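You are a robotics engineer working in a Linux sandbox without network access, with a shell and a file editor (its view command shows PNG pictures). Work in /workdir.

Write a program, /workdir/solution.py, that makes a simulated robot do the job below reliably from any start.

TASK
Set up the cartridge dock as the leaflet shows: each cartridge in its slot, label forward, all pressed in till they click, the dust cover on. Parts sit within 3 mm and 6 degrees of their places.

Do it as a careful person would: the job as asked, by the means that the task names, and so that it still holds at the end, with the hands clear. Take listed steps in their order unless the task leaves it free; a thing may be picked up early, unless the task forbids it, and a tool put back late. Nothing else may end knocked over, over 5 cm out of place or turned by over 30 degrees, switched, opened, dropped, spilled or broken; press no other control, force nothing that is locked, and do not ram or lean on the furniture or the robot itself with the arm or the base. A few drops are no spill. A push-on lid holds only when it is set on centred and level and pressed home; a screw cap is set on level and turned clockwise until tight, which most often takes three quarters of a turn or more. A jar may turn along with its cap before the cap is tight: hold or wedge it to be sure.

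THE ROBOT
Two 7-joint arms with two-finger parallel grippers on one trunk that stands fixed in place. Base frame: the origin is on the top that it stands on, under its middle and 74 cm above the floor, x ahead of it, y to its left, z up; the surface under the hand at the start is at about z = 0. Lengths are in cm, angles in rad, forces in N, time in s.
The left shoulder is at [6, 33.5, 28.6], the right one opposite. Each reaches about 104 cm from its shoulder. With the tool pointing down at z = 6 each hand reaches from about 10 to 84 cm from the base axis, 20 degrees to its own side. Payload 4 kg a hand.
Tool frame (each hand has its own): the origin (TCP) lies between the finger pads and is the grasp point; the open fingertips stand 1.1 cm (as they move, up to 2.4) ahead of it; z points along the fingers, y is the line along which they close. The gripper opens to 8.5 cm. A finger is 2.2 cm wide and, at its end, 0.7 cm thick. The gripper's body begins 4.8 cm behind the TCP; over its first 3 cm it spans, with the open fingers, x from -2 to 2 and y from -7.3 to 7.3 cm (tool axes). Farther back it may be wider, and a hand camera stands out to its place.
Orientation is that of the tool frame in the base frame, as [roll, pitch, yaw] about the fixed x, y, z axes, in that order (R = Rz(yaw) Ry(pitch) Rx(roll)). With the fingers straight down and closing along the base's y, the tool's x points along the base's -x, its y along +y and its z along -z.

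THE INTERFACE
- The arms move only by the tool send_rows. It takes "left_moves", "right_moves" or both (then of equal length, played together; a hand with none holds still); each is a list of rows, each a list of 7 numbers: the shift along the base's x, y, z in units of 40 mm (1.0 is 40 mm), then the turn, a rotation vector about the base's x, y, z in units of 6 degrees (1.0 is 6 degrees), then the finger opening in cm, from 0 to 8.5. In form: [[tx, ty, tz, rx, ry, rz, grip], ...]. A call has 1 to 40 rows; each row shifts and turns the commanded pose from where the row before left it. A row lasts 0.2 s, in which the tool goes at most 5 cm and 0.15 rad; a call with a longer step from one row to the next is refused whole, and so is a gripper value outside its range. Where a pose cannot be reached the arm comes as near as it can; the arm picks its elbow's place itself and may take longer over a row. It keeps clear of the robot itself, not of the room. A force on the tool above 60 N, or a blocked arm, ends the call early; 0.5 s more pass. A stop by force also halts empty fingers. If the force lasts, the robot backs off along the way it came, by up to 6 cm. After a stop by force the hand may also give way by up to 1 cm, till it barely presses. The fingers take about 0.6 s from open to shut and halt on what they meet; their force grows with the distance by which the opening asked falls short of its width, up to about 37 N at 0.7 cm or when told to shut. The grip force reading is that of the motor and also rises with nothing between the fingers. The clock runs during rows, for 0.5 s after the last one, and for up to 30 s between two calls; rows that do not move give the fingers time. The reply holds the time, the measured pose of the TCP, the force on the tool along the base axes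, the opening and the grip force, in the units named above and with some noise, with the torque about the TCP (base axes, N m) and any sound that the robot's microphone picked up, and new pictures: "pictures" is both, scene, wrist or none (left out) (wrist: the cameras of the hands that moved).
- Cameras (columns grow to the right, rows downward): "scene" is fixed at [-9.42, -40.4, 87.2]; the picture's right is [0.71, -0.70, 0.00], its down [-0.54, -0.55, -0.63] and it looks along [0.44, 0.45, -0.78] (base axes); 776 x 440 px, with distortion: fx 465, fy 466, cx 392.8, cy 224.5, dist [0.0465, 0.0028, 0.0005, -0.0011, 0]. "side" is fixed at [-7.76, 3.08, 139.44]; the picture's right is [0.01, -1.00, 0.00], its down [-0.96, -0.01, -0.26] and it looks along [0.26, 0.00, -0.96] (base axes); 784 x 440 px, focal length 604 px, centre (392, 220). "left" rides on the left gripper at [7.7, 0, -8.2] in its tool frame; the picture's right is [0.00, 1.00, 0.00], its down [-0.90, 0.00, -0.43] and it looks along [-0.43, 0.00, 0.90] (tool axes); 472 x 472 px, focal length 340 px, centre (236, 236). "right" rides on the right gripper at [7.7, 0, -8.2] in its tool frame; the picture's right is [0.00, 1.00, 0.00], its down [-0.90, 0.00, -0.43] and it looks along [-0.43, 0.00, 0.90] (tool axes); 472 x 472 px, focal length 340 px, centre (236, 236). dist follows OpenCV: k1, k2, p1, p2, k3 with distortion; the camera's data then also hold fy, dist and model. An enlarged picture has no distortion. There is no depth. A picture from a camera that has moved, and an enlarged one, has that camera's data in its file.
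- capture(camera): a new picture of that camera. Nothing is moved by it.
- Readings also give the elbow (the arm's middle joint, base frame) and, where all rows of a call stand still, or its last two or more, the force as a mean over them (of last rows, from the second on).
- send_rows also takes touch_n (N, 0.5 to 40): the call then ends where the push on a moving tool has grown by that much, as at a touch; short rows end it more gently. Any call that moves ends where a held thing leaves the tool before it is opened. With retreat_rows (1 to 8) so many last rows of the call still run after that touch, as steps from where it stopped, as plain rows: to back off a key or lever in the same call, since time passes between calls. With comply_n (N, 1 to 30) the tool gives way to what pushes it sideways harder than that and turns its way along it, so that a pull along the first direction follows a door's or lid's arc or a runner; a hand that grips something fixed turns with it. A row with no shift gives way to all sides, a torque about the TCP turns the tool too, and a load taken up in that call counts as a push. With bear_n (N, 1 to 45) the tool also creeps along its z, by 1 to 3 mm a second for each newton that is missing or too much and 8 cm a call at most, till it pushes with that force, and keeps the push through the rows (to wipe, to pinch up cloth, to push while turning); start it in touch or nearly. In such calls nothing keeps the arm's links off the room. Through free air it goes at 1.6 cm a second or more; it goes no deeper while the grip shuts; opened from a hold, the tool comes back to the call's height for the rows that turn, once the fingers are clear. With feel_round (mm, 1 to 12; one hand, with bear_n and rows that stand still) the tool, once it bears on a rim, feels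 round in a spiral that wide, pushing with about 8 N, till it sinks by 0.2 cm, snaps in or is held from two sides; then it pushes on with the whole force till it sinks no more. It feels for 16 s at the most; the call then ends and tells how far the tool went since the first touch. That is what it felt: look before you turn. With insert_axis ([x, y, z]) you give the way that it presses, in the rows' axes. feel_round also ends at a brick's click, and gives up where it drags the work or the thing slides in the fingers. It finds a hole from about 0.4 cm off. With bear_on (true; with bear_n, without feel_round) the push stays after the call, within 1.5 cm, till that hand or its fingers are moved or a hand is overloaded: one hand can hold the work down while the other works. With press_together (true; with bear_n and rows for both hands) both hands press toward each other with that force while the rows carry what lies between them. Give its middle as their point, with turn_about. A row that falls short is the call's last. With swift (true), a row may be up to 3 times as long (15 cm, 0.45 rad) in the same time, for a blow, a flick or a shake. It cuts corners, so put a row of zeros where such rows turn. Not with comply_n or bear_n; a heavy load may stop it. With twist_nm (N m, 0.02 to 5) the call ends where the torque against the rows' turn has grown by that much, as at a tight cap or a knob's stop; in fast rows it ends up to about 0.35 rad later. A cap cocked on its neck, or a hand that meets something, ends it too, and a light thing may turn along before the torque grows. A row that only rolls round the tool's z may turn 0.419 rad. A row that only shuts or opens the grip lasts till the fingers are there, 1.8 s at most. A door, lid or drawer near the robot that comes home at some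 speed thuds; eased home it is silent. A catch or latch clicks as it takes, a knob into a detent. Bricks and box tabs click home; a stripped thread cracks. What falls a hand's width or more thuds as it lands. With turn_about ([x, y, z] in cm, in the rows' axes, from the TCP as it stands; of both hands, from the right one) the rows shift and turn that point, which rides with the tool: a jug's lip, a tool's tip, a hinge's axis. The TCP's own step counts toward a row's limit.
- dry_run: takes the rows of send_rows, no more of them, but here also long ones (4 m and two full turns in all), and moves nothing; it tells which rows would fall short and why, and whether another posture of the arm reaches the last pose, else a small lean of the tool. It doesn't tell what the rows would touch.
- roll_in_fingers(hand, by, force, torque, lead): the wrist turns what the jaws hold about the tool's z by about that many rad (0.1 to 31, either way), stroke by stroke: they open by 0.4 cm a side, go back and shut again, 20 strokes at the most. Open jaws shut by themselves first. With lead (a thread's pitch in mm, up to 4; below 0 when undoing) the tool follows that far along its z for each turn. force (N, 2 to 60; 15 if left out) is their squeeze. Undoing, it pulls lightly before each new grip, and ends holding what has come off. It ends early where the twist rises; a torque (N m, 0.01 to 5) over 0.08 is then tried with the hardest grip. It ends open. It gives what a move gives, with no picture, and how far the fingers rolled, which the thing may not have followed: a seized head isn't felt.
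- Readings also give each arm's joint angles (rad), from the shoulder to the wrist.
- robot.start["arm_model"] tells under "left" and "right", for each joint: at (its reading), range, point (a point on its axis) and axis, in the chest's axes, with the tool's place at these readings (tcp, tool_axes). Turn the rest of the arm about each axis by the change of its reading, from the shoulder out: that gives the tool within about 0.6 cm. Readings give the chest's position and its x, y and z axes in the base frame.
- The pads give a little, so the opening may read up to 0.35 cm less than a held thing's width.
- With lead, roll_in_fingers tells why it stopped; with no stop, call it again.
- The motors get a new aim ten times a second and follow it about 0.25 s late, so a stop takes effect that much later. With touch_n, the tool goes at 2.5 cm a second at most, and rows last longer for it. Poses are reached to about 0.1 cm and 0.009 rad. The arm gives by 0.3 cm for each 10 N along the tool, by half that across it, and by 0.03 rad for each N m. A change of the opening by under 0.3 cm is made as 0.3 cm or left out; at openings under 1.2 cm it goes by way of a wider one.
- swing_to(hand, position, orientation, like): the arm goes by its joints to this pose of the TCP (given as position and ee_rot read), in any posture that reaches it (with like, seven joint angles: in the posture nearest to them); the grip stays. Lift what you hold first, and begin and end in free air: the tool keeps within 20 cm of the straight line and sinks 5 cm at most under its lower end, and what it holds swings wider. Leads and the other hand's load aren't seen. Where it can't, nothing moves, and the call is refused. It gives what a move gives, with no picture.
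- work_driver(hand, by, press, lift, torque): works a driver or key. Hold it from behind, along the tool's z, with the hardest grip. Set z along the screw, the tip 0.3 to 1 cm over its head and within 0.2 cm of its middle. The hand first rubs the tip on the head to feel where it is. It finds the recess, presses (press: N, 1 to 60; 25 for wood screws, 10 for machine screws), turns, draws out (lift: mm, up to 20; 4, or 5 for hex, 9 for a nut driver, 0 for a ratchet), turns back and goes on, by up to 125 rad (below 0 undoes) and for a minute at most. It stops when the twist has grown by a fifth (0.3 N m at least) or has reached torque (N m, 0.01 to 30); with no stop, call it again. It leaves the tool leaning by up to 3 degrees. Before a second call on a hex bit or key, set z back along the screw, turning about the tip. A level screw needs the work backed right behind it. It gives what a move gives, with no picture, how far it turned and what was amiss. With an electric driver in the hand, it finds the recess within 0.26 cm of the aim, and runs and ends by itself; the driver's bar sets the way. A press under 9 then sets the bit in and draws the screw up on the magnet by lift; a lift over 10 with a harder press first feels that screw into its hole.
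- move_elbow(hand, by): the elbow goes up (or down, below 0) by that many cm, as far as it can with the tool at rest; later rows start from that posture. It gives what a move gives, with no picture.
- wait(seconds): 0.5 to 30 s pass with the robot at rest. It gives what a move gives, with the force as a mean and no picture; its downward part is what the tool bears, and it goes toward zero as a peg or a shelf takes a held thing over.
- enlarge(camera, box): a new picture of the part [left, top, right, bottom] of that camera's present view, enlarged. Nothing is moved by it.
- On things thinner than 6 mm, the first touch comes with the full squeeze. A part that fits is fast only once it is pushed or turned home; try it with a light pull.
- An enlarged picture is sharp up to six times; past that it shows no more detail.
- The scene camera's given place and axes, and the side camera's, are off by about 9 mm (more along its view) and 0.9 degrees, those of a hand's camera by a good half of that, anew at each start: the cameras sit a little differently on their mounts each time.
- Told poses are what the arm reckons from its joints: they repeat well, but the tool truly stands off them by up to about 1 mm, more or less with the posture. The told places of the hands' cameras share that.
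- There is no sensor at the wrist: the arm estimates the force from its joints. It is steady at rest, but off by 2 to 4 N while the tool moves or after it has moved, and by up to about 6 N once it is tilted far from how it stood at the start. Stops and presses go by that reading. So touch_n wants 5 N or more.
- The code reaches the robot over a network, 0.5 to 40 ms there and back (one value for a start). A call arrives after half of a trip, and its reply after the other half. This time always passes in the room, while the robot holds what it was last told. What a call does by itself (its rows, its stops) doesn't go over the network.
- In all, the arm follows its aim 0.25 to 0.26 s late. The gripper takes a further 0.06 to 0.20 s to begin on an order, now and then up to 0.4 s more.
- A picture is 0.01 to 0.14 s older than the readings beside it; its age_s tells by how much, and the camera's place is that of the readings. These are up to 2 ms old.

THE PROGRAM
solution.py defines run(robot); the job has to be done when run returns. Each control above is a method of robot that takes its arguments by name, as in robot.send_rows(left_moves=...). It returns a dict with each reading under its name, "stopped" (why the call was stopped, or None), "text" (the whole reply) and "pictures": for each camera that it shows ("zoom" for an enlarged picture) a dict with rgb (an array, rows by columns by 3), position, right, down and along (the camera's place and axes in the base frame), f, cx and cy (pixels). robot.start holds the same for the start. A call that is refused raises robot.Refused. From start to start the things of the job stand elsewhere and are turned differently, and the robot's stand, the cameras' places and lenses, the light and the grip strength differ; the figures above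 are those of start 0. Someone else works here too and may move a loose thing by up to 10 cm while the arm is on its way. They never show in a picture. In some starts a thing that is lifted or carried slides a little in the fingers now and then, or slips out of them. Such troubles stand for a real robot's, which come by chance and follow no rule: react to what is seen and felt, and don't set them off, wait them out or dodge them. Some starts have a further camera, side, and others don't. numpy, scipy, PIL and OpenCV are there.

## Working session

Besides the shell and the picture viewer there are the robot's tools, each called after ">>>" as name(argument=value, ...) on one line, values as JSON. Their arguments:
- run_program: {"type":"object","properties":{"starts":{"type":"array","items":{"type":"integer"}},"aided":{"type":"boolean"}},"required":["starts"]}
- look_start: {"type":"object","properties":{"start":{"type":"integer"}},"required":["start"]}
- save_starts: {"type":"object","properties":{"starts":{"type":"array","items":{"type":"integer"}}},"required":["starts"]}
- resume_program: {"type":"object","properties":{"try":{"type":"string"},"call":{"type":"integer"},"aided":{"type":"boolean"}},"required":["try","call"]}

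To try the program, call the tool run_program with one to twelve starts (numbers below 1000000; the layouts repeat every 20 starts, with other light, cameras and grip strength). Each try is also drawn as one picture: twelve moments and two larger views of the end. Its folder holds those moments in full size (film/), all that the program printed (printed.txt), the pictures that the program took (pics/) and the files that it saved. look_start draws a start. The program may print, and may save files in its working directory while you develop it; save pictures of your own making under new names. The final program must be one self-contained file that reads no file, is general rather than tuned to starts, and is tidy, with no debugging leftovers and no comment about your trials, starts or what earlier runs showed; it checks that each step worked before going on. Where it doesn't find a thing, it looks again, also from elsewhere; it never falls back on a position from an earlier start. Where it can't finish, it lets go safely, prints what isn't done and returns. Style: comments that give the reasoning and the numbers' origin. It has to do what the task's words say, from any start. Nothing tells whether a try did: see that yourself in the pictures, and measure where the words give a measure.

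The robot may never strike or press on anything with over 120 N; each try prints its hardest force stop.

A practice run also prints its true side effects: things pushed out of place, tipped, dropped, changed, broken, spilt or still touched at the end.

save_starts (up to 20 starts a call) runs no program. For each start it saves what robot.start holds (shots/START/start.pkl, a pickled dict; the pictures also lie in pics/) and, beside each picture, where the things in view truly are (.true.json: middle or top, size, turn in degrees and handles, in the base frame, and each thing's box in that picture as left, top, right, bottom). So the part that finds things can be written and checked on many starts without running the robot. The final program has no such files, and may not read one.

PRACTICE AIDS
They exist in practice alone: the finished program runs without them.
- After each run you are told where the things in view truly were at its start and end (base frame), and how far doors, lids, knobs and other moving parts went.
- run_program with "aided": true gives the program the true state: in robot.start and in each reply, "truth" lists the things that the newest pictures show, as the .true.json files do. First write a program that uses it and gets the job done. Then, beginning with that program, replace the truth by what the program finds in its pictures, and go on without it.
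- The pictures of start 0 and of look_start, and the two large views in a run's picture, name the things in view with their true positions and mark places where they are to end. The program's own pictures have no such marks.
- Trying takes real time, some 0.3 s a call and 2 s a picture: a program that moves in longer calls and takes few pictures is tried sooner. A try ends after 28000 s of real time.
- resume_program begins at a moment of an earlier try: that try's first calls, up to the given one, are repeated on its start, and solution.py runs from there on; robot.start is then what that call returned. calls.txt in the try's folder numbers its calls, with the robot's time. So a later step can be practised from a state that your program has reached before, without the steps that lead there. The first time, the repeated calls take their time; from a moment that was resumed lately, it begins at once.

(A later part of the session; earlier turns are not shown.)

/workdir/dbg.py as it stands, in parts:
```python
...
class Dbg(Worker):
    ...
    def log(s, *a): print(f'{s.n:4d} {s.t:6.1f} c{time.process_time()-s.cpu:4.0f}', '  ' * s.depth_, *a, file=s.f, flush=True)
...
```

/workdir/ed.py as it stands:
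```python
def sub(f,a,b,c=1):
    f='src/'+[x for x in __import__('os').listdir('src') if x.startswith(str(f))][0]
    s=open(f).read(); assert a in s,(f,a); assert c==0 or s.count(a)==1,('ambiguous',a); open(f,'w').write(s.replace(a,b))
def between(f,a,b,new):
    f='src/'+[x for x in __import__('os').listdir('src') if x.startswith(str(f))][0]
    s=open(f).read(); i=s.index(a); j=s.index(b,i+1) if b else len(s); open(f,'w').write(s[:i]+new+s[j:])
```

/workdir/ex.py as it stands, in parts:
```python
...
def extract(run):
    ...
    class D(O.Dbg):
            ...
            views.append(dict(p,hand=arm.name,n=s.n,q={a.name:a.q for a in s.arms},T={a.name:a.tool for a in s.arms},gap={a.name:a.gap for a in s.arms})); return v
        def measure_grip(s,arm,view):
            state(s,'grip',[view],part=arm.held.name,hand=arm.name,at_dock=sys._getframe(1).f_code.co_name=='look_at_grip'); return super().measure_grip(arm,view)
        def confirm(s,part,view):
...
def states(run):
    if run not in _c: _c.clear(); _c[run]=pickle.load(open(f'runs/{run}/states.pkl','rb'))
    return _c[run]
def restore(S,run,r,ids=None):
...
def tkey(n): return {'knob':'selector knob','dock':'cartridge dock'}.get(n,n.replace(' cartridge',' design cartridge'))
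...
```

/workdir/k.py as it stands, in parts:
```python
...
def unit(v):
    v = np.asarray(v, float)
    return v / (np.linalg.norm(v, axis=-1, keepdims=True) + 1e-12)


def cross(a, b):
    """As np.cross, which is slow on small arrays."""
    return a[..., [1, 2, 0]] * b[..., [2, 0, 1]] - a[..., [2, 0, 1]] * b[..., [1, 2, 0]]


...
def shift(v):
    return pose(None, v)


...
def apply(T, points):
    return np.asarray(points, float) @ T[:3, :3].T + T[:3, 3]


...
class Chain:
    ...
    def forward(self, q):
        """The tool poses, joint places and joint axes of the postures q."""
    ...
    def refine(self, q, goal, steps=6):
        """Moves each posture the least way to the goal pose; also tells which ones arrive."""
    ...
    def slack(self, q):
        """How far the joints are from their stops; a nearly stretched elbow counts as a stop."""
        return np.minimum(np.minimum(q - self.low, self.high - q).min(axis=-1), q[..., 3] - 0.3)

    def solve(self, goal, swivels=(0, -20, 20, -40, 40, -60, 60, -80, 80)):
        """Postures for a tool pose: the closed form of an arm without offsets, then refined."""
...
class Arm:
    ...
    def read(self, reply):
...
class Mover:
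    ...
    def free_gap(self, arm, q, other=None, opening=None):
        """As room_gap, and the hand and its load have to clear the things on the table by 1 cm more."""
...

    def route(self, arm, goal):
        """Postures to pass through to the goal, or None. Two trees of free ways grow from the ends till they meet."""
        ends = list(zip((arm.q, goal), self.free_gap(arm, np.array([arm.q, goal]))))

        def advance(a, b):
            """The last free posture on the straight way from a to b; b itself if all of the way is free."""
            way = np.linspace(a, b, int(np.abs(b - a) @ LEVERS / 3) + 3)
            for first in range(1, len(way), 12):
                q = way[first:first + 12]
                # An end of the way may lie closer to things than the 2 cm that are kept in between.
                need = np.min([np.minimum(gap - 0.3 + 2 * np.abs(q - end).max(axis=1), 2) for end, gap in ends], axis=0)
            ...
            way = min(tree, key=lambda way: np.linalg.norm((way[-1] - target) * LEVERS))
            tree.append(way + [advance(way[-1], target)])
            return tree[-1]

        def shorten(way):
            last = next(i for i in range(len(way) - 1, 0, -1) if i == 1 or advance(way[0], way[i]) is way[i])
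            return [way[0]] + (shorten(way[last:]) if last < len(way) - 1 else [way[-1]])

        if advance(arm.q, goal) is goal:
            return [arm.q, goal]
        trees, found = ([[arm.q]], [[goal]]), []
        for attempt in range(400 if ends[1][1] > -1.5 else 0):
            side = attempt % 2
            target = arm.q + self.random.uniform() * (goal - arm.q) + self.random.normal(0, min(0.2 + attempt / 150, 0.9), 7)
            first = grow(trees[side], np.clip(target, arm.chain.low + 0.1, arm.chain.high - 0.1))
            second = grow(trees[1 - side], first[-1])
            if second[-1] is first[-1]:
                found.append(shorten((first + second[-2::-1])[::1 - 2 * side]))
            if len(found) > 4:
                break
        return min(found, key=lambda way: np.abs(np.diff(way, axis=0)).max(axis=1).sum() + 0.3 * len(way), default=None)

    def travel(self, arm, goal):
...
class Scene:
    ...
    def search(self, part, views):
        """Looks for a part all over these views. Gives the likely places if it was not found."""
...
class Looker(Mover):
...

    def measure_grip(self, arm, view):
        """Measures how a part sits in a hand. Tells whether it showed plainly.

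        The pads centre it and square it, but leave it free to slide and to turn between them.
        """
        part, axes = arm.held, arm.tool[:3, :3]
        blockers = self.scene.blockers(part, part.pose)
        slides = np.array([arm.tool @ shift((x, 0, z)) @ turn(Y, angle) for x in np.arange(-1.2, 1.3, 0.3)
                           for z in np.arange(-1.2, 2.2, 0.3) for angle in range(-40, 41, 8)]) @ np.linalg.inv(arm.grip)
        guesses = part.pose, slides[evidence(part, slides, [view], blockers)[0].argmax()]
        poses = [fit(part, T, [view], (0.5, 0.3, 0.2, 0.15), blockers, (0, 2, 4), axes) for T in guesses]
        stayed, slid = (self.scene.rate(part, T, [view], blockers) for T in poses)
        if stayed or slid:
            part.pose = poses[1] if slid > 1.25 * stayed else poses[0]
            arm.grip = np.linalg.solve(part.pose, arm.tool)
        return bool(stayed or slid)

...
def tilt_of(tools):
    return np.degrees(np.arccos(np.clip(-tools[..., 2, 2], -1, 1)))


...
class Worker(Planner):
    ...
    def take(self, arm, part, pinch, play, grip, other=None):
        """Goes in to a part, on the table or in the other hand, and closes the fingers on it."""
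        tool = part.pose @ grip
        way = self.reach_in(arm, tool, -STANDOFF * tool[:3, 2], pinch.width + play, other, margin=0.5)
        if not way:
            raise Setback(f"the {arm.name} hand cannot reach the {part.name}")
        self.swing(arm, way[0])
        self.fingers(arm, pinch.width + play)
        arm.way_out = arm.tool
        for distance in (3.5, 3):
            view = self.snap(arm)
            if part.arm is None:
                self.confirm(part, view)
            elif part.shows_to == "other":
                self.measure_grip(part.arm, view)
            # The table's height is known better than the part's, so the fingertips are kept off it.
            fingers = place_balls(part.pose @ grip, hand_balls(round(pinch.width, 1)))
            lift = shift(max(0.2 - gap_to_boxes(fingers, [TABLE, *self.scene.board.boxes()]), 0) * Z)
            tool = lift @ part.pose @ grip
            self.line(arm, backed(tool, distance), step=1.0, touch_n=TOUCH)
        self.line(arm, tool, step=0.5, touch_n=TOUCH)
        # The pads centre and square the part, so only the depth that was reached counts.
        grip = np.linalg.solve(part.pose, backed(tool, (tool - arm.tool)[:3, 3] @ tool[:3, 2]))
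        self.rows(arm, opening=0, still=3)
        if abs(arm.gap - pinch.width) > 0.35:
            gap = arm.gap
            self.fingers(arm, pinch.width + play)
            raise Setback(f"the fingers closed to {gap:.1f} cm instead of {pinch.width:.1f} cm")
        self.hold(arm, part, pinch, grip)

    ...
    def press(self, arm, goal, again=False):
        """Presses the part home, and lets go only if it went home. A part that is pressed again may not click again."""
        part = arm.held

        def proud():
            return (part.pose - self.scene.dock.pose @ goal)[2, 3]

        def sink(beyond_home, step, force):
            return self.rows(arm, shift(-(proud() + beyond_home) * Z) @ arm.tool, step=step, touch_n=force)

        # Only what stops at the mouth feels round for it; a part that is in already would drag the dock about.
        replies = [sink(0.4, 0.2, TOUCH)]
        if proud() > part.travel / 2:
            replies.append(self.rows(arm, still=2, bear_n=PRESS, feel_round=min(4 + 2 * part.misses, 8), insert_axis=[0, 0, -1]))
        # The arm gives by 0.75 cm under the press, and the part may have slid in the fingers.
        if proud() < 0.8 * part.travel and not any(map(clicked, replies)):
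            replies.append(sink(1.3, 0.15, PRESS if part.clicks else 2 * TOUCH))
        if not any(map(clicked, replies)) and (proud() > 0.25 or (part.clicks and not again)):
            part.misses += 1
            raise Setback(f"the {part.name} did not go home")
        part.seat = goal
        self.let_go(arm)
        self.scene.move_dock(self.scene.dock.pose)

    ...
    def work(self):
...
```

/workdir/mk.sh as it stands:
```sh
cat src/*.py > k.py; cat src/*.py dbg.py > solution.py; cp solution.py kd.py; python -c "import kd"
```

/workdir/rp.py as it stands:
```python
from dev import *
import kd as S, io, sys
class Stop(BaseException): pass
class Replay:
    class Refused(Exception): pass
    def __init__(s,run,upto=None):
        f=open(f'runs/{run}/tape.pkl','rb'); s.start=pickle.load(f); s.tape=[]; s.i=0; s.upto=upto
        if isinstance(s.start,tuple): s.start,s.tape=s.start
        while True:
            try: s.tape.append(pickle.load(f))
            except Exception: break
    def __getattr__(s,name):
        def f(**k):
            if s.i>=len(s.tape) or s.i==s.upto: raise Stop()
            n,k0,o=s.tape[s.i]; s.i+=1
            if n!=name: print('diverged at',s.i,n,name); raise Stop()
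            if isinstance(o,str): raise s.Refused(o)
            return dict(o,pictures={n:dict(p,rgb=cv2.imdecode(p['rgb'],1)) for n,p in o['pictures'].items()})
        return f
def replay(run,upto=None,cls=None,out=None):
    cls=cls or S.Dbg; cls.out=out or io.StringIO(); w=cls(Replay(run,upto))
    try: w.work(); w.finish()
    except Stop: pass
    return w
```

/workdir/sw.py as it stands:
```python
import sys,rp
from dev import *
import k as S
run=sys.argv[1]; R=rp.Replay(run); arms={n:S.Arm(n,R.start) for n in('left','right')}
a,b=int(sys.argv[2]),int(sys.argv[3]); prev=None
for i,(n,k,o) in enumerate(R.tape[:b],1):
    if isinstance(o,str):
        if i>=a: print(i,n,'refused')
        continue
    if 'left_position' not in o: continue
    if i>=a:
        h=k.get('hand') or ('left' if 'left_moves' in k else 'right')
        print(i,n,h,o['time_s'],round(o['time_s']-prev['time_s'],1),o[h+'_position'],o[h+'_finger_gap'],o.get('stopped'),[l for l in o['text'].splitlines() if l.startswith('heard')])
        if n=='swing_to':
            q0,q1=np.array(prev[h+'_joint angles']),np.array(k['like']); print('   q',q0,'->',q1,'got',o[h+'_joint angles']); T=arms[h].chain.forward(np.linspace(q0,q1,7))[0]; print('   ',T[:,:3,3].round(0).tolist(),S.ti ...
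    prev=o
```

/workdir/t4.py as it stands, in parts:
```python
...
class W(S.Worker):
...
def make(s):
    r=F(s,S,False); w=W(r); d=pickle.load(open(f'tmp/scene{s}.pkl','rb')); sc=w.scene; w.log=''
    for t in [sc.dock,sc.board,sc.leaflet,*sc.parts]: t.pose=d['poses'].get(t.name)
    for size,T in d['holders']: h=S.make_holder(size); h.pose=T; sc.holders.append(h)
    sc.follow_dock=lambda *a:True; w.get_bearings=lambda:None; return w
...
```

```bash
cd /workdir && cat src/20_kin.py; cat t4.py; cat t6.py
```

```text
# ----------------------------------------------------------------------------- arm kinematics
class Chain:
    """One arm's kinematics, from the model that the robot tells; it works on many postures at once."""

    def __init__(self, model, chest):
        self.at = np.array(model["at"])
        self.low, self.high = np.array(model["range"]).T
        self.points = apply(chest, model["point"])
        self.axes = unit(model["axis"]) @ chest[:3, :3].T
        self.skews = cross(np.eye(3), self.axes[:, None])
        self.tool = chest @ pose(Rot.from_matrix(np.array(model["tool_axes"]).T).as_matrix(), model["tcp"])
        tool, joints, axes = (a[0] for a in self.forward(np.zeros((1, 7))))
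        self.upright = tool[:3, :3]
        self.signs = np.sign(axes.sum(axis=1))
        self.base = joints[0] * [1, 1, 0]
        self.shoulder = self.base + Z * joints[1, 2]
        self.upper, self.fore, self.hand = np.diff([joints[1, 2], joints[3, 2], joints[5, 2], tool[2, 3]])

    def forward(self, q):
        """The tool poses, joint places and joint axes of the postures q."""
        n = len(q)
        R, t = np.tile(np.eye(3), (n, 1, 1)), np.zeros((n, 3))
        joints, axes = np.empty((n, 7, 3)), np.empty((n, 7, 3))
        a = (q - self.at)[..., None, None]
        turns = np.eye(3) + np.sin(a) * self.skews + (1 - np.cos(a)) * (self.skews @ self.skews)
        for i, (point, axis) in enumerate(zip(self.points, self.axes)):
            joints[:, i], axes[:, i] = R @ point + t, R @ axis
            R = R @ turns[:, i]
            t = joints[:, i] - R @ point
        T = np.tile(np.eye(4), (n, 1, 1))
        T[:, :3, :3], T[:, :3, 3] = R, t
        return T @ self.tool, joints, axes

    def refine(self, q, goal, steps=6):
        """Moves each posture the least way to the goal pose; also tells which ones arrive."""
        q = np.array(q, float)
        for step in range(steps + 1):
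            T, joints, axes = self.forward(q)
            # 30 cm of shift weigh as much as one radian, about the length of the hand.
            error = np.hstack([(goal[:3, 3] - T[:, :3, 3]) / 30,
                               cross(T[:, :3, :3].transpose(0, 2, 1), goal[:3, :3].T).sum(axis=1) / 2])
            if step == steps or np.all(np.abs(error) < 1e-4):
                break
            J = np.concatenate([cross(axes, T[:, None, :3, 3] - joints) / 30, axes], axis=2)
            dq = (J @ np.linalg.solve(J.transpose(0, 2, 1) @ J + 1e-4 * np.eye(6), error[..., None]))[..., 0]
            q += dq / np.maximum(1, np.abs(dq).max(axis=1, keepdims=True) / 0.3)
        return q, np.linalg.norm(error, axis=1) < 0.002

    def slack(self, q):
        """How far the joints are from their stops; a nearly stretched elbow counts as a stop."""
        return np.minimum(np.minimum(q - self.low, self.high - q).min(axis=-1), q[..., 3] - 0.3)

    def solve(self, goal, swivels=(0, -20, 20, -40, 40, -60, 60, -80, 80)):
        """Postures for a tool pose: the closed form of an arm without offsets, then refined."""
        reach = goal[:3, 3] - self.hand * goal[:3, 2] - self.shoulder
        d, a, b = np.linalg.norm(reach), self.upper, self.fore
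        bend = np.arccos(np.clip((d * d - a * a - b * b) / (2 * a * b), -1, 1))
        if not 0.25 < bend < self.high[3]:
            return np.zeros((0, 7))
        along = reach / d
        side = unit(cross(Z, along))
        lift = np.arccos((a * a + d * d - b * b) / (2 * a * d))
        s = np.radians(swivels)[:, None]
        out = np.cos(s) * cross(along, side) + np.sin(s) * side
        up = np.cos(lift) * along + np.sin(lift) * out
        hinge = cross(out, along)
        upper = np.stack([cross(hinge, up), hinge, up], axis=2)
        wrist = (upper @ turn(Y, np.degrees(bend))[:3, :3]).transpose(0, 2, 1) @ goal[:3, :3] @ self.upright.T

        def zyz(R, sign):
            return np.column_stack([np.arctan2(sign * R[:, 1, 2], sign * R[:, 0, 2]),
                                    sign * np.arccos(np.clip(R[:, 2, 2], -1, 1)),
                                    np.arctan2(sign * R[:, 2, 1], -sign * R[:, 2, 0])])

        seeds = np.vstack([np.column_stack([zyz(upper, i), np.full(len(s), bend), zyz(wrist, j)])
                           for i in (1, -1) for j in (1, -1)]) * self.signs
        q, arrived = self.refine(seeds, goal)
        return q[arrived & (self.slack(q) > 0.05)]

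from dev import *
import k as S,time,sys
from fake import Fake
class F(Fake):
    def send_rows(s,**k):
        o=Fake.send_rows(s,**k)
        for h in s.ch:
            if h+'_moves' in k and k[h+'_moves'][-1][6]==0: o[h+'_finger_gap']=s.width
        o['text']='heard: snap'; return o
class W(S.Worker):
    def snap(s,a): pass
    def confirm(s,*a): pass
    def measure_grip(s,arm,v):
        if arm.held.pose[2,2]>.99:
            eye=S.apply(arm.other.tool@S.GAZE,[0,0,0]); d=eye-arm.held.pose[:3,3]; s.log+=f' v({np.linalg.norm(d):.0f},e{90-S.angle_between(d,S.Z):.0f},a{S.angle_between(d*[1,1,0],arm.tool[:3,1]):.0f})'
        return True
    def locate(s,p): pass
    def check_dock(s): pass
    def take(s,arm,part,pinch,play,grip,other=None):
        s.robot.width=pinch.width; sh,mid=pinch.contact(grip[None])
        s.log+=f" {arm.name[0]}:w{pinch.width:.1f} t{S.tilt_of(part.pose@grip):.0f} a{sh[0]:.1f}{' narrow' if play<1 else ''}"
        super().take(arm,part,pinch,play,grip,other)
    def press(s,arm,goal):
        s.line(arm,s.scene.dock.pose@goal@arm.grip); s.log+=f' ins t{S.tilt_of(arm.tool):.0f}'; super().press(arm,goal)
    def set_down(s,*a): s.log+=' SETDOWN'; super().set_down(*a)
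    def fetch(s,p): s.log+='\n   '+p.name[:3]; super().fetch(p)
def make(s):
    r=F(s,S,False); w=W(r); d=pickle.load(open(f'tmp/scene{s}.pkl','rb')); sc=w.scene; w.log=''
    for t in [sc.dock,sc.board,sc.leaflet,*sc.parts]: t.pose=d['poses'].get(t.name)
    for size,T in d['holders']: h=S.make_holder(size); h.pose=T; sc.holders.append(h)
    sc.follow_dock=lambda *a:True; w.get_bearings=lambda:None; return w
if __name__=='__main__':
  for s in map(int,sys.argv[1:]):
    w=make(s); t0=time.time(); w.work(); w.finish(); print(s,round(w.robot.t),'cpu',round(time.time()-t0),w.log.replace('\n   ',' |'),flush=True)
from t4 import *
import traceback
o=W.route
def route(s,arm,goal):
    r=o(s,arm,goal)
    if r is None:
        st=[f.name for f in traceback.extract_stack()[-5:-1]]
        ok=sum(o(s,arm,goal) is not None for _ in range(5))
        print('FAIL',arm.name,st,arm.q.round(1),goal.round(1),s.free_gap(arm,np.array([arm.q,goal])).round(1),arm.tool[:3,3].round(0),'other',arm.other.tool[:3,3].round(0),'retry ok',ok,flush=True)
    return r
W.route=route
for s in map(int,sys.argv[1:]):
    w=make(s); t0=time.time(); w.work(); print(s,round(w.robot.t),round(time.time()-t0),[x for x in w.log.split() if x[:2]=="v("])
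```

```bash
cd /workdir && python - <<'E'
from ed import *
between(20,"    def refine(self","    def slack(",'''    def refine(self, q, goal, steps=6, turned=True):
        """Moves each posture the least way to its goal pose, or only to its place; also tells which ones arrive."""
        q = np.array(q, float)
        for step in range(steps + 1):
            T, joints, axes = self.forward(q)
            # 30 cm of shift weigh as much as one radian, about the length of the hand.
            spin = cross(np.swapaxes(T[:, :3, :3], -1, -2), np.swapaxes(goal[..., :3, :3], -1, -2)).sum(axis=1) / 2
            error = np.hstack([(goal[..., :3, 3] - T[:, :3, 3]) / 30, spin * turned])
            if step == steps or np.all(np.abs(error) < 1e-4):
                break
            J = np.concatenate([cross(axes, T[:, None, :3, 3] - joints) / 30, axes * turned], axis=2)
            dq = (J @ np.linalg.solve(J.transpose(0, 2, 1) @ J + 1e-4 * np.eye(6), error[..., None]))[..., 0]
            q += dq / np.maximum(1, np.abs(dq).max(axis=1, keepdims=True) / 0.3)
        return q, np.linalg.norm(error, axis=1) < 0.002

''')
sub(40,'''    def route(self, arm, goal):
        """Postures to pass through to the goal, or None. Two trees of free ways grow from the ends till they meet."""
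''','''    def low_ways(self, arm, goal):
        """Ways to carry a load, the lowest first. It goes straight while the joints bring the hand round it.

        What slips out on such a way falls no more than a hand's length, and stays on the table.
        """
        start, end = arm.chain.forward(np.array([arm.q, goal]))[0][:, :3, 3]
        count = int(max(np.abs(goal - arm.q).max() / 0.6, np.linalg.norm(end - start) / 10)) + 2
        share = np.linspace(0, 1, count + 1)[1:-1, None]
        arch = np.sin(np.pi * share)
        for attempt in range(120):
            stray = self.random.normal(0, min(max(attempt - 4, 0) / 40, 1), 9)
            q = arm.q + share * (goal - arm.q) + arch * 0.5 * stray[:7]
            height = attempt % 5 * (1.5 + attempt / 50)
            places = start + share * (end - start) + arch * 4 * np.append(stray[7:], 0) + np.sqrt(arch) * height * Z
            q, arrived = arm.chain.refine(q, np.array([shift(place) for place in places]), turned=False)
            if arrived.all() and arm.chain.slack(q).min() > 0.08:
                yield [arm.q, *q, goal]

    def route(self, arm, goal):
        """Postures to pass through to the goal, or None.

        Where no plain way is free, two trees of free ways grow from the ends till they meet.
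        """
''')
sub(40,'''        if advance(arm.q, goal) is goal:
            return [arm.q, goal]
''','''        for way in itertools.chain(self.low_ways(arm, goal) if arm.held else (), [[arm.q, goal]]):
            if all(advance(a, b) is b for a, b in itertools.pairwise(way)):
                return way
''')
E
sh mk.sh; cat > t7.py <<'E'
from t4 import *
o=W.route; lw=W.low_ways
def low_ways(s,arm,goal):
    s.k=0
    for w in lw(s,arm,goal): s.k+=1; yield w
    s.k='X'
W.low_ways=low_ways
def route(s,arm,goal):
    r=o(s,arm,goal)
    if arm.held:
        if r is None: s.out.append('NONE'); return r
        T=np.vstack([arm.chain.forward(np.linspace(a,b,5))[0] for a,b in zip(r,r[1:])]); P=T[:,:3,3]
        s.out.append(f"{s.k}:z{P[:,2].max():.0f}"+(f"x{P[:,0].max():.0f}" if P[:,0].max()>50 else '')+(f"t{S.tilt_of(T).max():.0f}" if S.tilt_of(T).max()>65 else ''))
        if s.k=='X' and V: print(arm.name,arm.held.name,arm.q.round(1),goal.round(1),P[0].round(),P[-1].round(),s.free_gap(arm,np.array([arm.q,goal])).round(1))
    return r
W.route=route; V=1
for s in map(int,sys.argv[1:]):
    w=make(s); w.out=[]; t0=time.time(); w.work(); print(s,round(w.robot.t),round(time.time()-t0),' '.join(w.out),flush=True)
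E
export OMP_NUM_THREADS=1 OPENBLAS_NUM_THREADS=1; (timeout 500 python t7.py 0 1 2 3 4 5 > tmp/a.txt 2>&1 &  timeout 500 python t7.py 6 7 8 9 10 11 > tmp/b.txt 2>&1; wait); cat tmp/a.txt tmp/b.txt
```

```text
0 524 25 1:z17 1:z17 1:z16 1:z18 1:z17 1:z18 1:z17 2:z19 1:z17 2:z19 1:z16 1:z18 2:z16 1:z15 2:z21
1 519 21 1:z16 1:z17 1:z16 1:z18 3:z18 1:z19 2:z19 1:z16 3:z20 2:z13 3:z18 2:z19 2:z16 1:z15 2:z21
2 523 26 2:z17 1:z17 1:z17 1:z18 1:z17 1:z18 1:z16 2:z18 3:z18 1:z17 1:z18 2:z16 1:z15 4:z23
3 512 21 2:z13 1:z17 1:z18 1:z17 1:z18 2:z17 1:z18 1:z17 2:z19 3:z19 2:z19 1:z16 2:z19 2:z16 1:z15 3:z22
4 469 18 3:z19 1:z18 1:z17 1:z18 2:z17 1:z18 1:z16 1:z18 3:z18 1:z21 2:z18 2:z16 1:z15 4:z23
5 511 20 1:z16 1:z17 1:z16 1:z18 3:z18 1:z17 1:z17 2:z19 3:z18 2:z18 1:z17 1:z18 2:z16 1:z15 4:z23
6 477 19 1:z17 1:z17 1:z17 1:z18 1:z17 1:z17 1:z16 1:z17 2:z19 1:z17 1:z18 2:z16 1:z15 2:z21
7 506 28 1:z17 1:z17 1:z24 1:z18 2:z17 1:z17 1:z17 2:z19 1:z17 2:z19 3:z18 2:z16 1:z15 2:z21
8 450 25 1:z16 1:z16 1:z18 3:z18 3:z24 2:z18 1:z18 2:z19 1:z17 1:z16 2:z16 1:z16 2:z20
9 549 27 1:z17 1:z17 1:z17 1:z18 1:z17 1:z18 1:z17 2:z19 1:z17 2:z19 1:z17 1:z18 2:z16 1:z15 3:z22
right red cartridge [ 0.3  0.7 -1.3  2.3 -2.3 -0.9  1.1] [-0.7  0.6 -0.6  2.2 -0.9  0.8 -0.7] [ 14. -10.  11.] [ 38. -16.  17.] [1.5 6.3]
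10 560 40 1:z17 1:z18 1:z16 1:z18 1:z17 1:z18 X:z31 2:z19 2:z13 3:z18 2:z19 1:z18 1:z18 2:z16 1:z15 4:z23
11 521 20 1:z17 1:z17 1:z17 1:z18 2:z17 1:z17 1:z17 2:z19 1:z17 2:z19 1:z16 2:z19 2:z16 1:z15 4:z23
```

```bash
cd /workdir && python - <<'E'
from ed import *
sub(40,'''        return min(found, key=lambda way: np.abs(np.diff(way, axis=0)).max(axis=1).sum() + 0.3 * len(way), default=None)
''','''        return min(found, key=cost, default=None)
''')
sub(40,'''        for way in itertools.chain(self.low_ways''','''        def cost(way):
            height = arm.chain.forward(np.array(way))[0][:, 2, 3].max()
            return np.abs(np.diff(way, axis=0)).max(axis=1).sum() + 0.3 * len(way) + (height / 3 if arm.held else 0)

        for way in itertools.chain(self.low_ways''')
E
sh mk.sh; f(){ grep -v "confirm ->\|  gap \|REFUSED\|posture differs" runs/$1/log.txt | sed 's/ cartridge//g' | cut -c1-200; }; f 015_start25 | sed -n '/locate dust/,$p'; f 015_start30 | sed -n '/locate orange/,/locate link/p'; f 015_start30 | grep -B8 "no clear way" | head -12; for s in 21 23 26 27 29 30; do f 015_start$s | sed -n '/locate dust/,$p' | grep "!!\|FEEL\|measure"; done
```

```text
 497  902.4 c  62  locate dust cover
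 506  913.8 c  63  locate -> true [41.0, 30.5, 4.3] t0 err [-0.02, -0.07, 0.07] t0.9 y-0.3
 506  913.8 c  63  take left dust cover w1.4 play1.2 tilt1 area0.65
 518  930.5 c  63  insert left
 524  940.9 c  64      measure_grip -> slid [0.14 0.57]  true [35.9, 10.4, 15.7] t0 err [0.01, -0.08, -0.01] t0.1 y-0.0 =>  [0.01, -0.02, 0.09] t0.6 y-0.0
 531  951.8 c  65    press left
 532  953.4 c  65      !! touch [-0.0, 1.0, -1.0] 1.4 proud 0.56
 533  967.4 c  65      !! sank [0.0, 0.0, -1.0] 1.4 proud 0.35
 533  967.4 c  65      FEEL ['the left tool went since the first touch: [0.09, 0.09, -0.2]']
 534  969.1 c  65      !! touch [1.0, 2.0, 2.0] 1.4 proud 0.35
 534  969.1 c  65      SETBACK in press the dust cover did not go home true [35.8, 10.5, 8.0] t4 err [0.07, -0.07, 0.05] t-0.3 y0.0
 534  969.1 c  65    SETBACK in insert the dust cover did not go home true [35.8, 10.5, 8.0] t4 err [0.07, -0.07, 0.05] t-0.3 y0.0
Setback: the dust cover did not go home.
 534  969.1 c  65  recover
 536  972.3 c  65  insert left
 542  981.5 c  66      measure_grip -> slid [0.07 0.02]  true [35.9, 10.4, 15.6] t0 err [-0.0, -0.02, 0.09] t0.2 y0.1 =>  [-0.0, -0.02, 0.15] t0.2 y0.1
 549  992.4 c  66    press left
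 550  994.2 c  66      !! touch [1.0, -0.0, -1.0] 1.4 proud 0.41
 551 1003.3 c  66      !! sank [-0.0, 0.0, 1.0] 1.4 proud 0.05
 551 1003.3 c  66      FEEL ['the left tool went since the first touch: [0.0, 0.13, -0.35]']
 552 1005.0 c  66      !! touch [-0.0, 0.0, 0.0] 1.4 proud 0.06
 554 1008.9 c  66      let_go off dock [0.21 3.23]
 554 1008.9 c  66  check_dock
 564 1020.9 c  66  finish
 426  756.3 c  53  locate orange
 436  768.0 c  55  locate -> true [22.6, 4.3, 1.7] t90 err [-0.13, 0.08, -0.03] t0.2 y-0.4
 436  768.0 c  57  take left orange w4.2 play1.2 tilt15 area0.28
 448  787.1 c  58  hand_over left
 450  792.9 c  59    take right orange w1.6 play1.2 tilt38 area1.00
 455  801.6 c  59      measure_grip -> slid [0.29 1.42]  true [37.7, -15.8, 15.3] t38 err [-0.08, 0.0, 0.01] t-0.2 y-0.1 =>  [0.09, -0.09, 0.23] t1.2 y-0.1
 458  805.0 c  59      measure_grip -> slid [0.14 0.23]  true [37.7, -15.8, 15.3] t38 err [0.09, -0.09, 0.23] t1.2 y-0.1 =>  [-0.01, -0.03, 0.14] t1.0 y-0.1
 465  817.0 c  59  insert right
 472  833.4 c  60      measure_grip -> slid [0.26 2.76]  true [33.5, 4.9, 13.2] t3 err [0.06, 0.14, 0.49] t-2.9 y0.1 =>  [0.06, 0.1, 0.24] t-0.2 y0.1
 479  844.2 c  60    press right
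 480  846.6 c  60      !! touch [0.0, 2.0, 1.0] 1.59 proud 0.75
 481  855.2 c  60      !! sank [0.0, -1.0, 4.0] 1.59 proud 0.66
 481  855.2 c  60      FEEL ['the right tool went since the first touch: [0.26, 0.51, -0.1]']
 482  857.9 c  60      !! touch [-0.0, -1.0, 4.0] 1.59 proud 0.70
 482  857.9 c  60      SETBACK in press the orange did not go home true [33.8, 5.2, 6.2] t5 err [0.03, 0.16, 0.2] t-0.5 y0.3
 482  857.9 c  60    SETBACK in insert the orange did not go home true [33.8, 5.2, 6.2] t5 err [0.03, 0.16, 0.2] t-0.5 y0.3
Setback: the orange did not go home.
 482  857.9 c  60  recover
 484  861.0 c  60  insert right
 489  868.6 c  61      measure_grip -> slid [0.05 0.55]  true [33.6, 4.9, 13.5] t0 err [-0.01, 0.19, 0.18] t0.1 y-0.1 =>  [-0.01, 0.16, 0.22] t0.5 y-0.1
 496  879.8 c  61    press right
 497  881.9 c  61      !! touch [0.0, 3.0, -1.0] 1.59 proud 0.95
 498  899.0 c  61      FEEL ['the right tool went since the first touch: [0.1, -0.15, -0.11]']
 499  902.3 c  61      !! touch heard: snap [-2.0, -2.0, 1.0] 1.59 proud 0.28
 501  905.1 c  61      let_go off dock [0.31 0.94]
 501  905.1 c  61  locate link stick
 248  447.6 c  37  locate -> true [15.6, -9.9, 1.5] t103 err [-0.07, 0.08, 0.01] t-0.5 y0.1
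 250  454.4 c  38  take left red w4.2 play1.2 tilt13 area0.79
 263  472.6 c  38  hand_over left
 265  479.0 c  39    take right red w1.6 play1.2 tilt45 area1.00
 269  485.2 c  39      measure_grip -> slid [0.4  1.05]  true [37.9, -15.6, 15.5] t46 err [-0.13, 0.07, -0.13] t-0.8 y0.1 =>  [-0.25, 0.29, -0.44] t0.2 y0.1
 272  488.9 c  39      measure_grip -> slid [0.34 0.67]  true [37.9, -15.5, 15.5] t46 err [-0.25, 0.19, -0.44] t0.2 y0.1 =>  [-0.38, 0.4, -0.68] t-0.4 y0.1
 279  502.7 c  39  insert right
 289  527.7 c  41      measure_grip -> slid [0.89 0.22]  true [33.6, 15.6, 14.6] t0 err [0.03, 0.31, -0.87] t0.1 y0.1 =>  [0.03, 0.14, 0.01] t0.1 y0.1
 297  534.9 c  41      SETBACK in look_at_grip the left arm finds no clear way true [33.6, 15.6, 14.6] t0 err [0.02, 0.14, 0.01] t0.1 y0.1
 297  534.9 c  41    SETBACK in insert the left arm finds no clear way true [33.6, 15.6, 14.6] t0 err [0.02, 0.14, 0.01] t0.1 y0.1
Setback: the left arm finds no clear way.
 639 1124.4 c  74      measure_grip -> slid [0.62 0.88]  true [35.8, 5.5, 15.1] t1 err [0.03, -0.19, 0.62] t-1.0 y-0.1 =>  [0.03, -0.09, -0.0] t-0.1 y-0.1
 648 1142.4 c  75      !! touch [0.0, 0.0, 2.0] 1.4 proud 0.56
 649 1150.0 c  75      !! sank [1.0, 0.0, 1.0] 1.4 proud -0.03
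 649 1150.0 c  75      FEEL ['the left tool went since the first touch: [0.0, 0.11, -0.59]']
 650 1151.8 c  75      !! touch [-2.0, 0.0, 2.0] 1.4 proud -0.04
 797 1340.9 c 105      measure_grip -> slid [0.06 0.21]  true [36.0, 10.4, 15.8] t0 err [-0.0, 0.02, -0.07] t0.1 y0.2 =>  [-0.0, 0.06, -0.02] t0.1 y0.2
 805 1352.9 c 106      !! touch [-1.0, 2.0, -1.0] 1.41 proud 0.50
 806 1370.2 c 106      !! sank [-3.0, 1.0, -0.0] 1.41 proud -0.01
 806 1370.2 c 106      FEEL ['the left tool went since the first touch: [-0.02, 0.04, -0.49]']
 807 1372.0 c 106      !! touch [-4.0, 1.0, 0.0] 1.41 proud -0.01
 497  904.8 c  65      measure_grip -> slid [0.12 0.24]  true [35.8, 10.2, 15.6] t0 err [0.03, 0.12, 0.04] t0.1 y0.1 =>  [0.03, 0.04, -0.04] t0.3 y0.1
 505  920.3 c  65      !! touch [0.0, -1.0, 0.0] 1.4 proud 0.46
 506  927.8 c  65      !! sank [-0.0, 1.0, 3.0] 1.4 proud -0.11
 506  927.8 c  65      FEEL ['the left tool went since the first touch: [0.02, 0.0, -0.54]']
 507  929.5 c  65      !! touch [0.0, 0.0, 2.0] 1.4 proud -0.12
 546  994.5 c  70      measure_grip -> slid [0.12 0.15]  true [36.0, 10.4, 15.7] t0 err [-0.04, 0.0, 0.0] t0.1 y0.0 =>  [-0.04, 0.12, -0.04] t0.0 y0.0
 554 1006.6 c  70      !! touch [1.0, -1.0, -1.0] 1.4 proud -0.06
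 555 1008.2 c  70      !! touch [1.0, 0.0, -0.0] 1.4 proud -0.05
 586 1103.2 c  68      measure_grip -> slid [0.13 0.1 ]  true [36.0, 10.4, 15.6] t0 err [-0.01, -0.07, 0.06] t0.1 y-0.1 =>  [-0.01, 0.05, 0.11] t0.2 y-0.1
 595 1117.3 c  68      !! touch [-1.0, 1.0, 0.0] 1.4 proud 0.12
 596 1119.1 c  68      !! touch [-2.0, 1.0, -1.0] 1.4 proud 0.12
 615 1128.0 c  86      measure_grip -> slid [0.02 0.37]  true [35.9, 10.4, 15.7] t0 err [-0.1, 0.06, 0.01] t0.0 y0.3 =>  [-0.1, 0.06, 0.02] t0.4 y0.3
 624 1145.8 c  86      !! touch [-0.0, 1.0, 3.0] 1.4 proud 0.54
 625 1158.1 c  86      !! sank [1.0, 1.0, -1.0] 1.4 proud -0.01
 625 1158.1 c  86      FEEL ['the left tool went since the first touch: [-0.09, 0.08, -0.53]']
 626 1159.9 c  86      !! touch [1.0, 2.0, 2.0] 1.4 proud 0.00
```

```bash
cd /workdir && for s in 21 22 23 25 26 27 29 30; do awk '/ press /{p=1;printf "\n"} p&&/!!/{s=$0; sub(/.*!! /,"",s); sub(/\[[^]]*\] /,"",s); printf "%s | ", s} p&&/FEEL/{s=$0; sub(/.*touch: /,"",s); printf "%s | ",s} /let_go|SETBACK/{p=0}' runs/015_start$s/log.txt | tr -d "'" | sed 's/proud //g; s/heard: //'; done | grep . | sed 's/ 1\.\(6\|59\|61\|58\) / c /g' | awk '{print}' | cut -c1-150 | sort | awk 'NR%2==0'
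```

```text
touch 0.87 0.56 | touch snap 0.87 0.00 | 
touch 0.88 0.53 | touch snap 0.88 -0.01 | 
touch 0.89 0.96 | [-0.04, -0.14, -0.16]] | touch snap 0.89 0.26 | 
touch 1.4 -0.06 | touch 1.4 -0.05 | 
touch 1.4 0.41 | sank 1.4 0.05 | [0.0, 0.13, -0.35]] | touch 1.4 0.06 | 
touch 1.4 0.54 | sank 1.4 -0.01 | [-0.09, 0.08, -0.53]] | touch 1.4 0.00 | 
touch 1.4 0.56 | sank 1.4 0.35 | [0.09, 0.09, -0.2]] | touch 1.4 0.35 | 
touch 2.67 0.32 | touch snap 2.67 0.12 | 
touch 2.73 0.21 | touch snap 2.73 0.09 | 
touch 2.77 0.02 | None snap 2.72 -0.40 | 
touch 2.81 0.06 | touch snap 2.81 -0.08 | 
touch 4.21 0.86 | sank snap 4.21 -0.02 | [0.01, 0.02, -0.89]] | 
touch c 0.53 | None snap c 0.03 | 
touch c 0.53 | touch snap c 0.03 | 
touch c 0.55 | touch snap c 0.06 | 
touch c 0.56 | touch snap c 0.05 | 
touch c 0.57 | touch snap c 0.07 | 
touch c 0.60 | touch snap c -0.10 | 
touch c 0.62 | touch snap c 0.13 | 
touch c 0.65 | touch snap c 0.11 | 
touch c 0.71 | [0.01, -0.06, -0.09]] | touch snap c 0.12 | 
touch c 0.75 | [-0.06, -0.15, -0.12]] | touch snap c 0.08 | 
touch c 0.95 | [0.1, -0.15, -0.11]] | touch snap c 0.28 | 
touch c 1.03 | sank snap c 0.05 | [0.01, -0.01, -0.96]] | 
touch c 1.18 | sank snap c 0.04 | [0.02, -0.08, -1.06]] | 
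touch c 1.24 | sank snap c -0.12 | [0.0, 0.16, -1.36]] | 
touch c 1.29 | sank snap c -0.15 | [0.07, -0.24, -1.42]] | 
touch c 1.31 | sank snap c 0.02 | [0.06, -0.09, -0.95]] | 
touch c 1.37 | sank snap c 0.00 | [0.08, 0.05, -1.37]] | 
touch c 1.41 | sank snap c 0.02 | [0.16, -0.16, -1.38]] | 
touch c 1.46 | sank snap c 0.08 | [0.12, -0.12, -1.36]] | 
touch c 1.55 | sank snap c 0.13 | [-0.07, -0.3, -1.42]] | 
touch c 1.57 | sank snap c 0.15 | [-0.04, -0.22, -1.42]] | 
touch c 1.94 | sank snap c 0.59 | [0.1, -0.01, -1.32]] | 
```

```bash
cd /workdir && cat > mg2.py <<'E'
import sys,re,glob,numpy as np
A=[];B=[];C=[]
for f in sorted(sum([glob.glob(f'runs/{a}_*/log.txt') for a in sys.argv[1:]],[])):
    ctx=None;first=None
    for l in open(f):
        if ' hand_over ' in l and 'SETBACK' not in l: ctx='h';first=None
        if ' insert ' in l and 'SETBACK' not in l: ctx='i'
        m=re.search(r'measure_grip.*err (\[[^]]*\]) t(\S+) y\S+ =>  (\[[^]]*\]) t(\S+)',l)
        if not m: continue
        e0,e1=np.array(eval(m[1])),np.array(eval(m[3])); r=(np.linalg.norm(e0),np.linalg.norm(e1),abs(float(m[2])),abs(float(m[4])))
        if ctx=='h':
            if first is None: first=r
            else: A.append((first[0],r[1],first[2],r[3]))
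        else: B.append(r+('same' in l,))
np.set_printoptions(precision=2,suppress=True,linewidth=150)
for n,X in(('taker',A),('dock',B)):
    X=np.array(X,float); print(n,len(X)); print(np.percentile(X,[50,75,90,97,100],axis=0).T)
E
python mg2.py 014 015; python sw.py 015_start30 289 298
```

```text
taker 69
[[0.16 0.27 0.44 0.61 1.1 ]
 [0.15 0.28 0.42 0.79 0.91]
 [0.6  1.3  3.02 3.69 7.2 ]
 [0.8  1.4  2.52 3.68 9.8 ]]
dock 105
[[0.2  0.3  0.48 0.77 1.03]
 [0.13 0.19 0.27 0.38 0.48]
 [0.2  0.9  0.96 1.9  2.9 ]
 [0.4  0.7  0.96 1.49 2.1 ]
 [0.   0.   1.   1.   1.  ]]
290 swing_to refused
291 swing_to left 530.6 2.9 [18.2, -2.43, 39.8] 8.53 None []
   q [ 1.115  0.602 -0.63   2.004  0.838  1.674 -0.168] -> [ 1.003  0.068 -0.701  1.65   0.575  1.432  0.076] got [1.0, 0.072, -0.703, 1.642, 0.571, 1.438, 0.077]
    [[26.0, 11.0, 23.0], [25.0, 9.0, 25.0], [24.0, 7.0, 26.0], [23.0, 4.0, 29.0], [21.0, 2.0, 32.0], [20.0, -0.0, 36.0], [18.0, -2.0, 40.0]] [57. 51. 44. 38. 33. 30. 30.]
292 swing_to refused
293 swing_to left 532.0 1.4 [11.06, -5.53, 54.89] 8.53 None []
   q [ 1.     0.072 -0.703  1.642  0.571  1.438  0.077] -> [ 0.947 -0.199 -0.737  1.473  0.443  1.311  0.198] got [0.948, -0.197, -0.733, 1.47, 0.438, 1.312, 0.202]
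    [[18.0, -2.0, 40.0], [17.0, -3.0, 42.0], [16.0, -4.0, 44.0], [15.0, -5.0, 47.0], [14.0, -5.0, 50.0], [13.0, -5.0, 52.0], [11.0, -6.0, 55.0]] [30. 31. 32. 35. 37. 40. 44.]
294 swing_to refused
295 swing_to left 533.1 1.1 [5.9, -4.91, 63.16] 8.53 None []
   q [ 0.948 -0.197 -0.733  1.47   0.438  1.312  0.202] -> [ 0.919 -0.332 -0.755  1.385  0.377  1.25   0.259] got [0.894, -0.335, -0.768, 1.381, 0.368, 1.251, 0.265]
    [[11.0, -6.0, 55.0], [10.0, -6.0, 56.0], [9.0, -6.0, 58.0], [9.0, -5.0, 59.0], [8.0, -5.0, 60.0], [7.0, -5.0, 62.0], [6.0, -5.0, 63.0]] [44. 45. 47. 49. 51. 53. 55.]
296 swing_to refused
297 send_rows left 534.9 1.8 [0.6, -2.99, 69.62] 8.53 None []
298 wait right 536.4 1.5 [33.53, 15.87, 17.1] 1.59 None []
```

```bash
cd /workdir && python - <<'E'
from ed import *
sub(40,'''    def low_ways(self, arm, goal):
        """Ways to carry a load, the lowest first. It goes straight while the joints bring the hand round it.

        What slips out on such a way falls no more than a hand's length, and stays on the table.
        """''','''    def low_ways(self, arm, goal):
        """Ways on which the fingertips go all but straight while the joints bring the hand round, the lowest first."""''')
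sub(40,'''        for way in itertools.chain(self.low_ways(arm, goal) if arm.held else (), [[arm.q, goal]]):
            if all(advance(a, b) is b for a, b in itertools.pairwise(way)):
                return way
''','''        # A load always goes low: what slips out then falls no more than a hand's length, and stays on the table.
        if not arm.held and advance(arm.q, goal) is goal:
            return [arm.q, goal]
        for way in self.low_ways(arm, goal):
            if all(advance(a, b) is b for a, b in itertools.pairwise(way)):
                return way if arm.held else shorten(way)
''')
sub(70,'''    def measure_grip(self, arm, view):
        """Measures how a part sits in a hand. Tells whether it showed plainly.

        The pads centre it and square it, but leave it free to slide and to turn between them.
        """''','''    def measure_grip(self, arm, view, edge_on=False):
        """Measures how a part sits in a hand. Tells whether it showed plainly.

        The pads centre it and square it, but leave it free to slide and to turn between them. A view that
        has it edge-on does not tell how far away it is.
        """''')
sub(70,'''            part.pose = poses[1] if slid > 1.25 * stayed else poses[0]
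''','''            T = poses[1] if slid > 1.25 * stayed else poses[0]
            sight = unit(T[:3, 3] - view.eye) * edge_on
            part.pose = shift(sight * (sight @ (part.pose - T)[:3, 3])) @ T
''')
sub(90,"self.measure_grip(part.arm, view)","self.measure_grip(part.arm, view, edge_on=True)")
sub(90,'''        if proud() > part.travel / 2:''','''        if proud() > max(part.travel - 0.4, part.travel / 2):''')
sub(90,'''proud() < 0.8 * part.travel and''','''proud() < part.travel - 0.15 and''')
s=open('ex.py').read().replace("def measure_grip(s,arm,view):","def measure_grip(s,arm,view,**k):").replace("return super().measure_grip(arm,view)","return super().measure_grip(arm,view,**k)")
s=s.replace("at_dock=sys._getframe(1).f_code.co_name=='look_at_grip'","at_dock=sys._getframe(1).f_code.co_name!='take'")
open('ex.py','w').write(s)
E
sh mk.sh; export OMP_NUM_THREADS=1 OPENBLAS_NUM_THREADS=1; (python ex.py 015_start21 015_start23 015_start25 & python ex.py 015_start26 015_start29 015_start30; wait)
cat > d7.py <<'E'
from ex import *
import k as S
X=[]
for run in sys.argv[1:]:
  for r in states(run)['recs']:
    if r['kind']!='grip' or r['at_dock'] or 'cartridge' not in r['part']: continue
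    row=[]
    for eo in (None,False,True):
        w,V,P=restore(S,run,r); p=P[r['part']]; t=r['truth'][tkey(p.name)]
        if eo is not None: w.measure_grip(p.arm,V[0],eo)
        e=S.apply(p.pose,p.middle)-t['centre']; row+=[np.linalg.norm(e),abs(e@V[0].tool[:3,1])]
    X.append(row)
print(len(X)); print(np.percentile(X,[50,75,90,97,100],axis=0).T)
E
python d7.py 015_start21 015_start23 015_start25 015_start26 015_start29 015_start30
```

```text
015_start26 57 520 520 MB 420
015_start29 64 610 610 MB 721
015_start30 67 640 640 MB 1021
015_start21 73 665 665 MB 450
015_start23 88 825 825 MB 772
015_start25 61 565 565 MB 1057
66
[[0.185 0.289 0.566 0.79  1.095]
 [0.058 0.122 0.278 0.499 0.903]
 [0.181 0.347 0.589 0.875 0.984]
 [0.056 0.115 0.213 0.302 0.34 ]
 [0.176 0.293 0.589 0.736 0.912]
 [0.055 0.113 0.213 0.301 0.339]]
```

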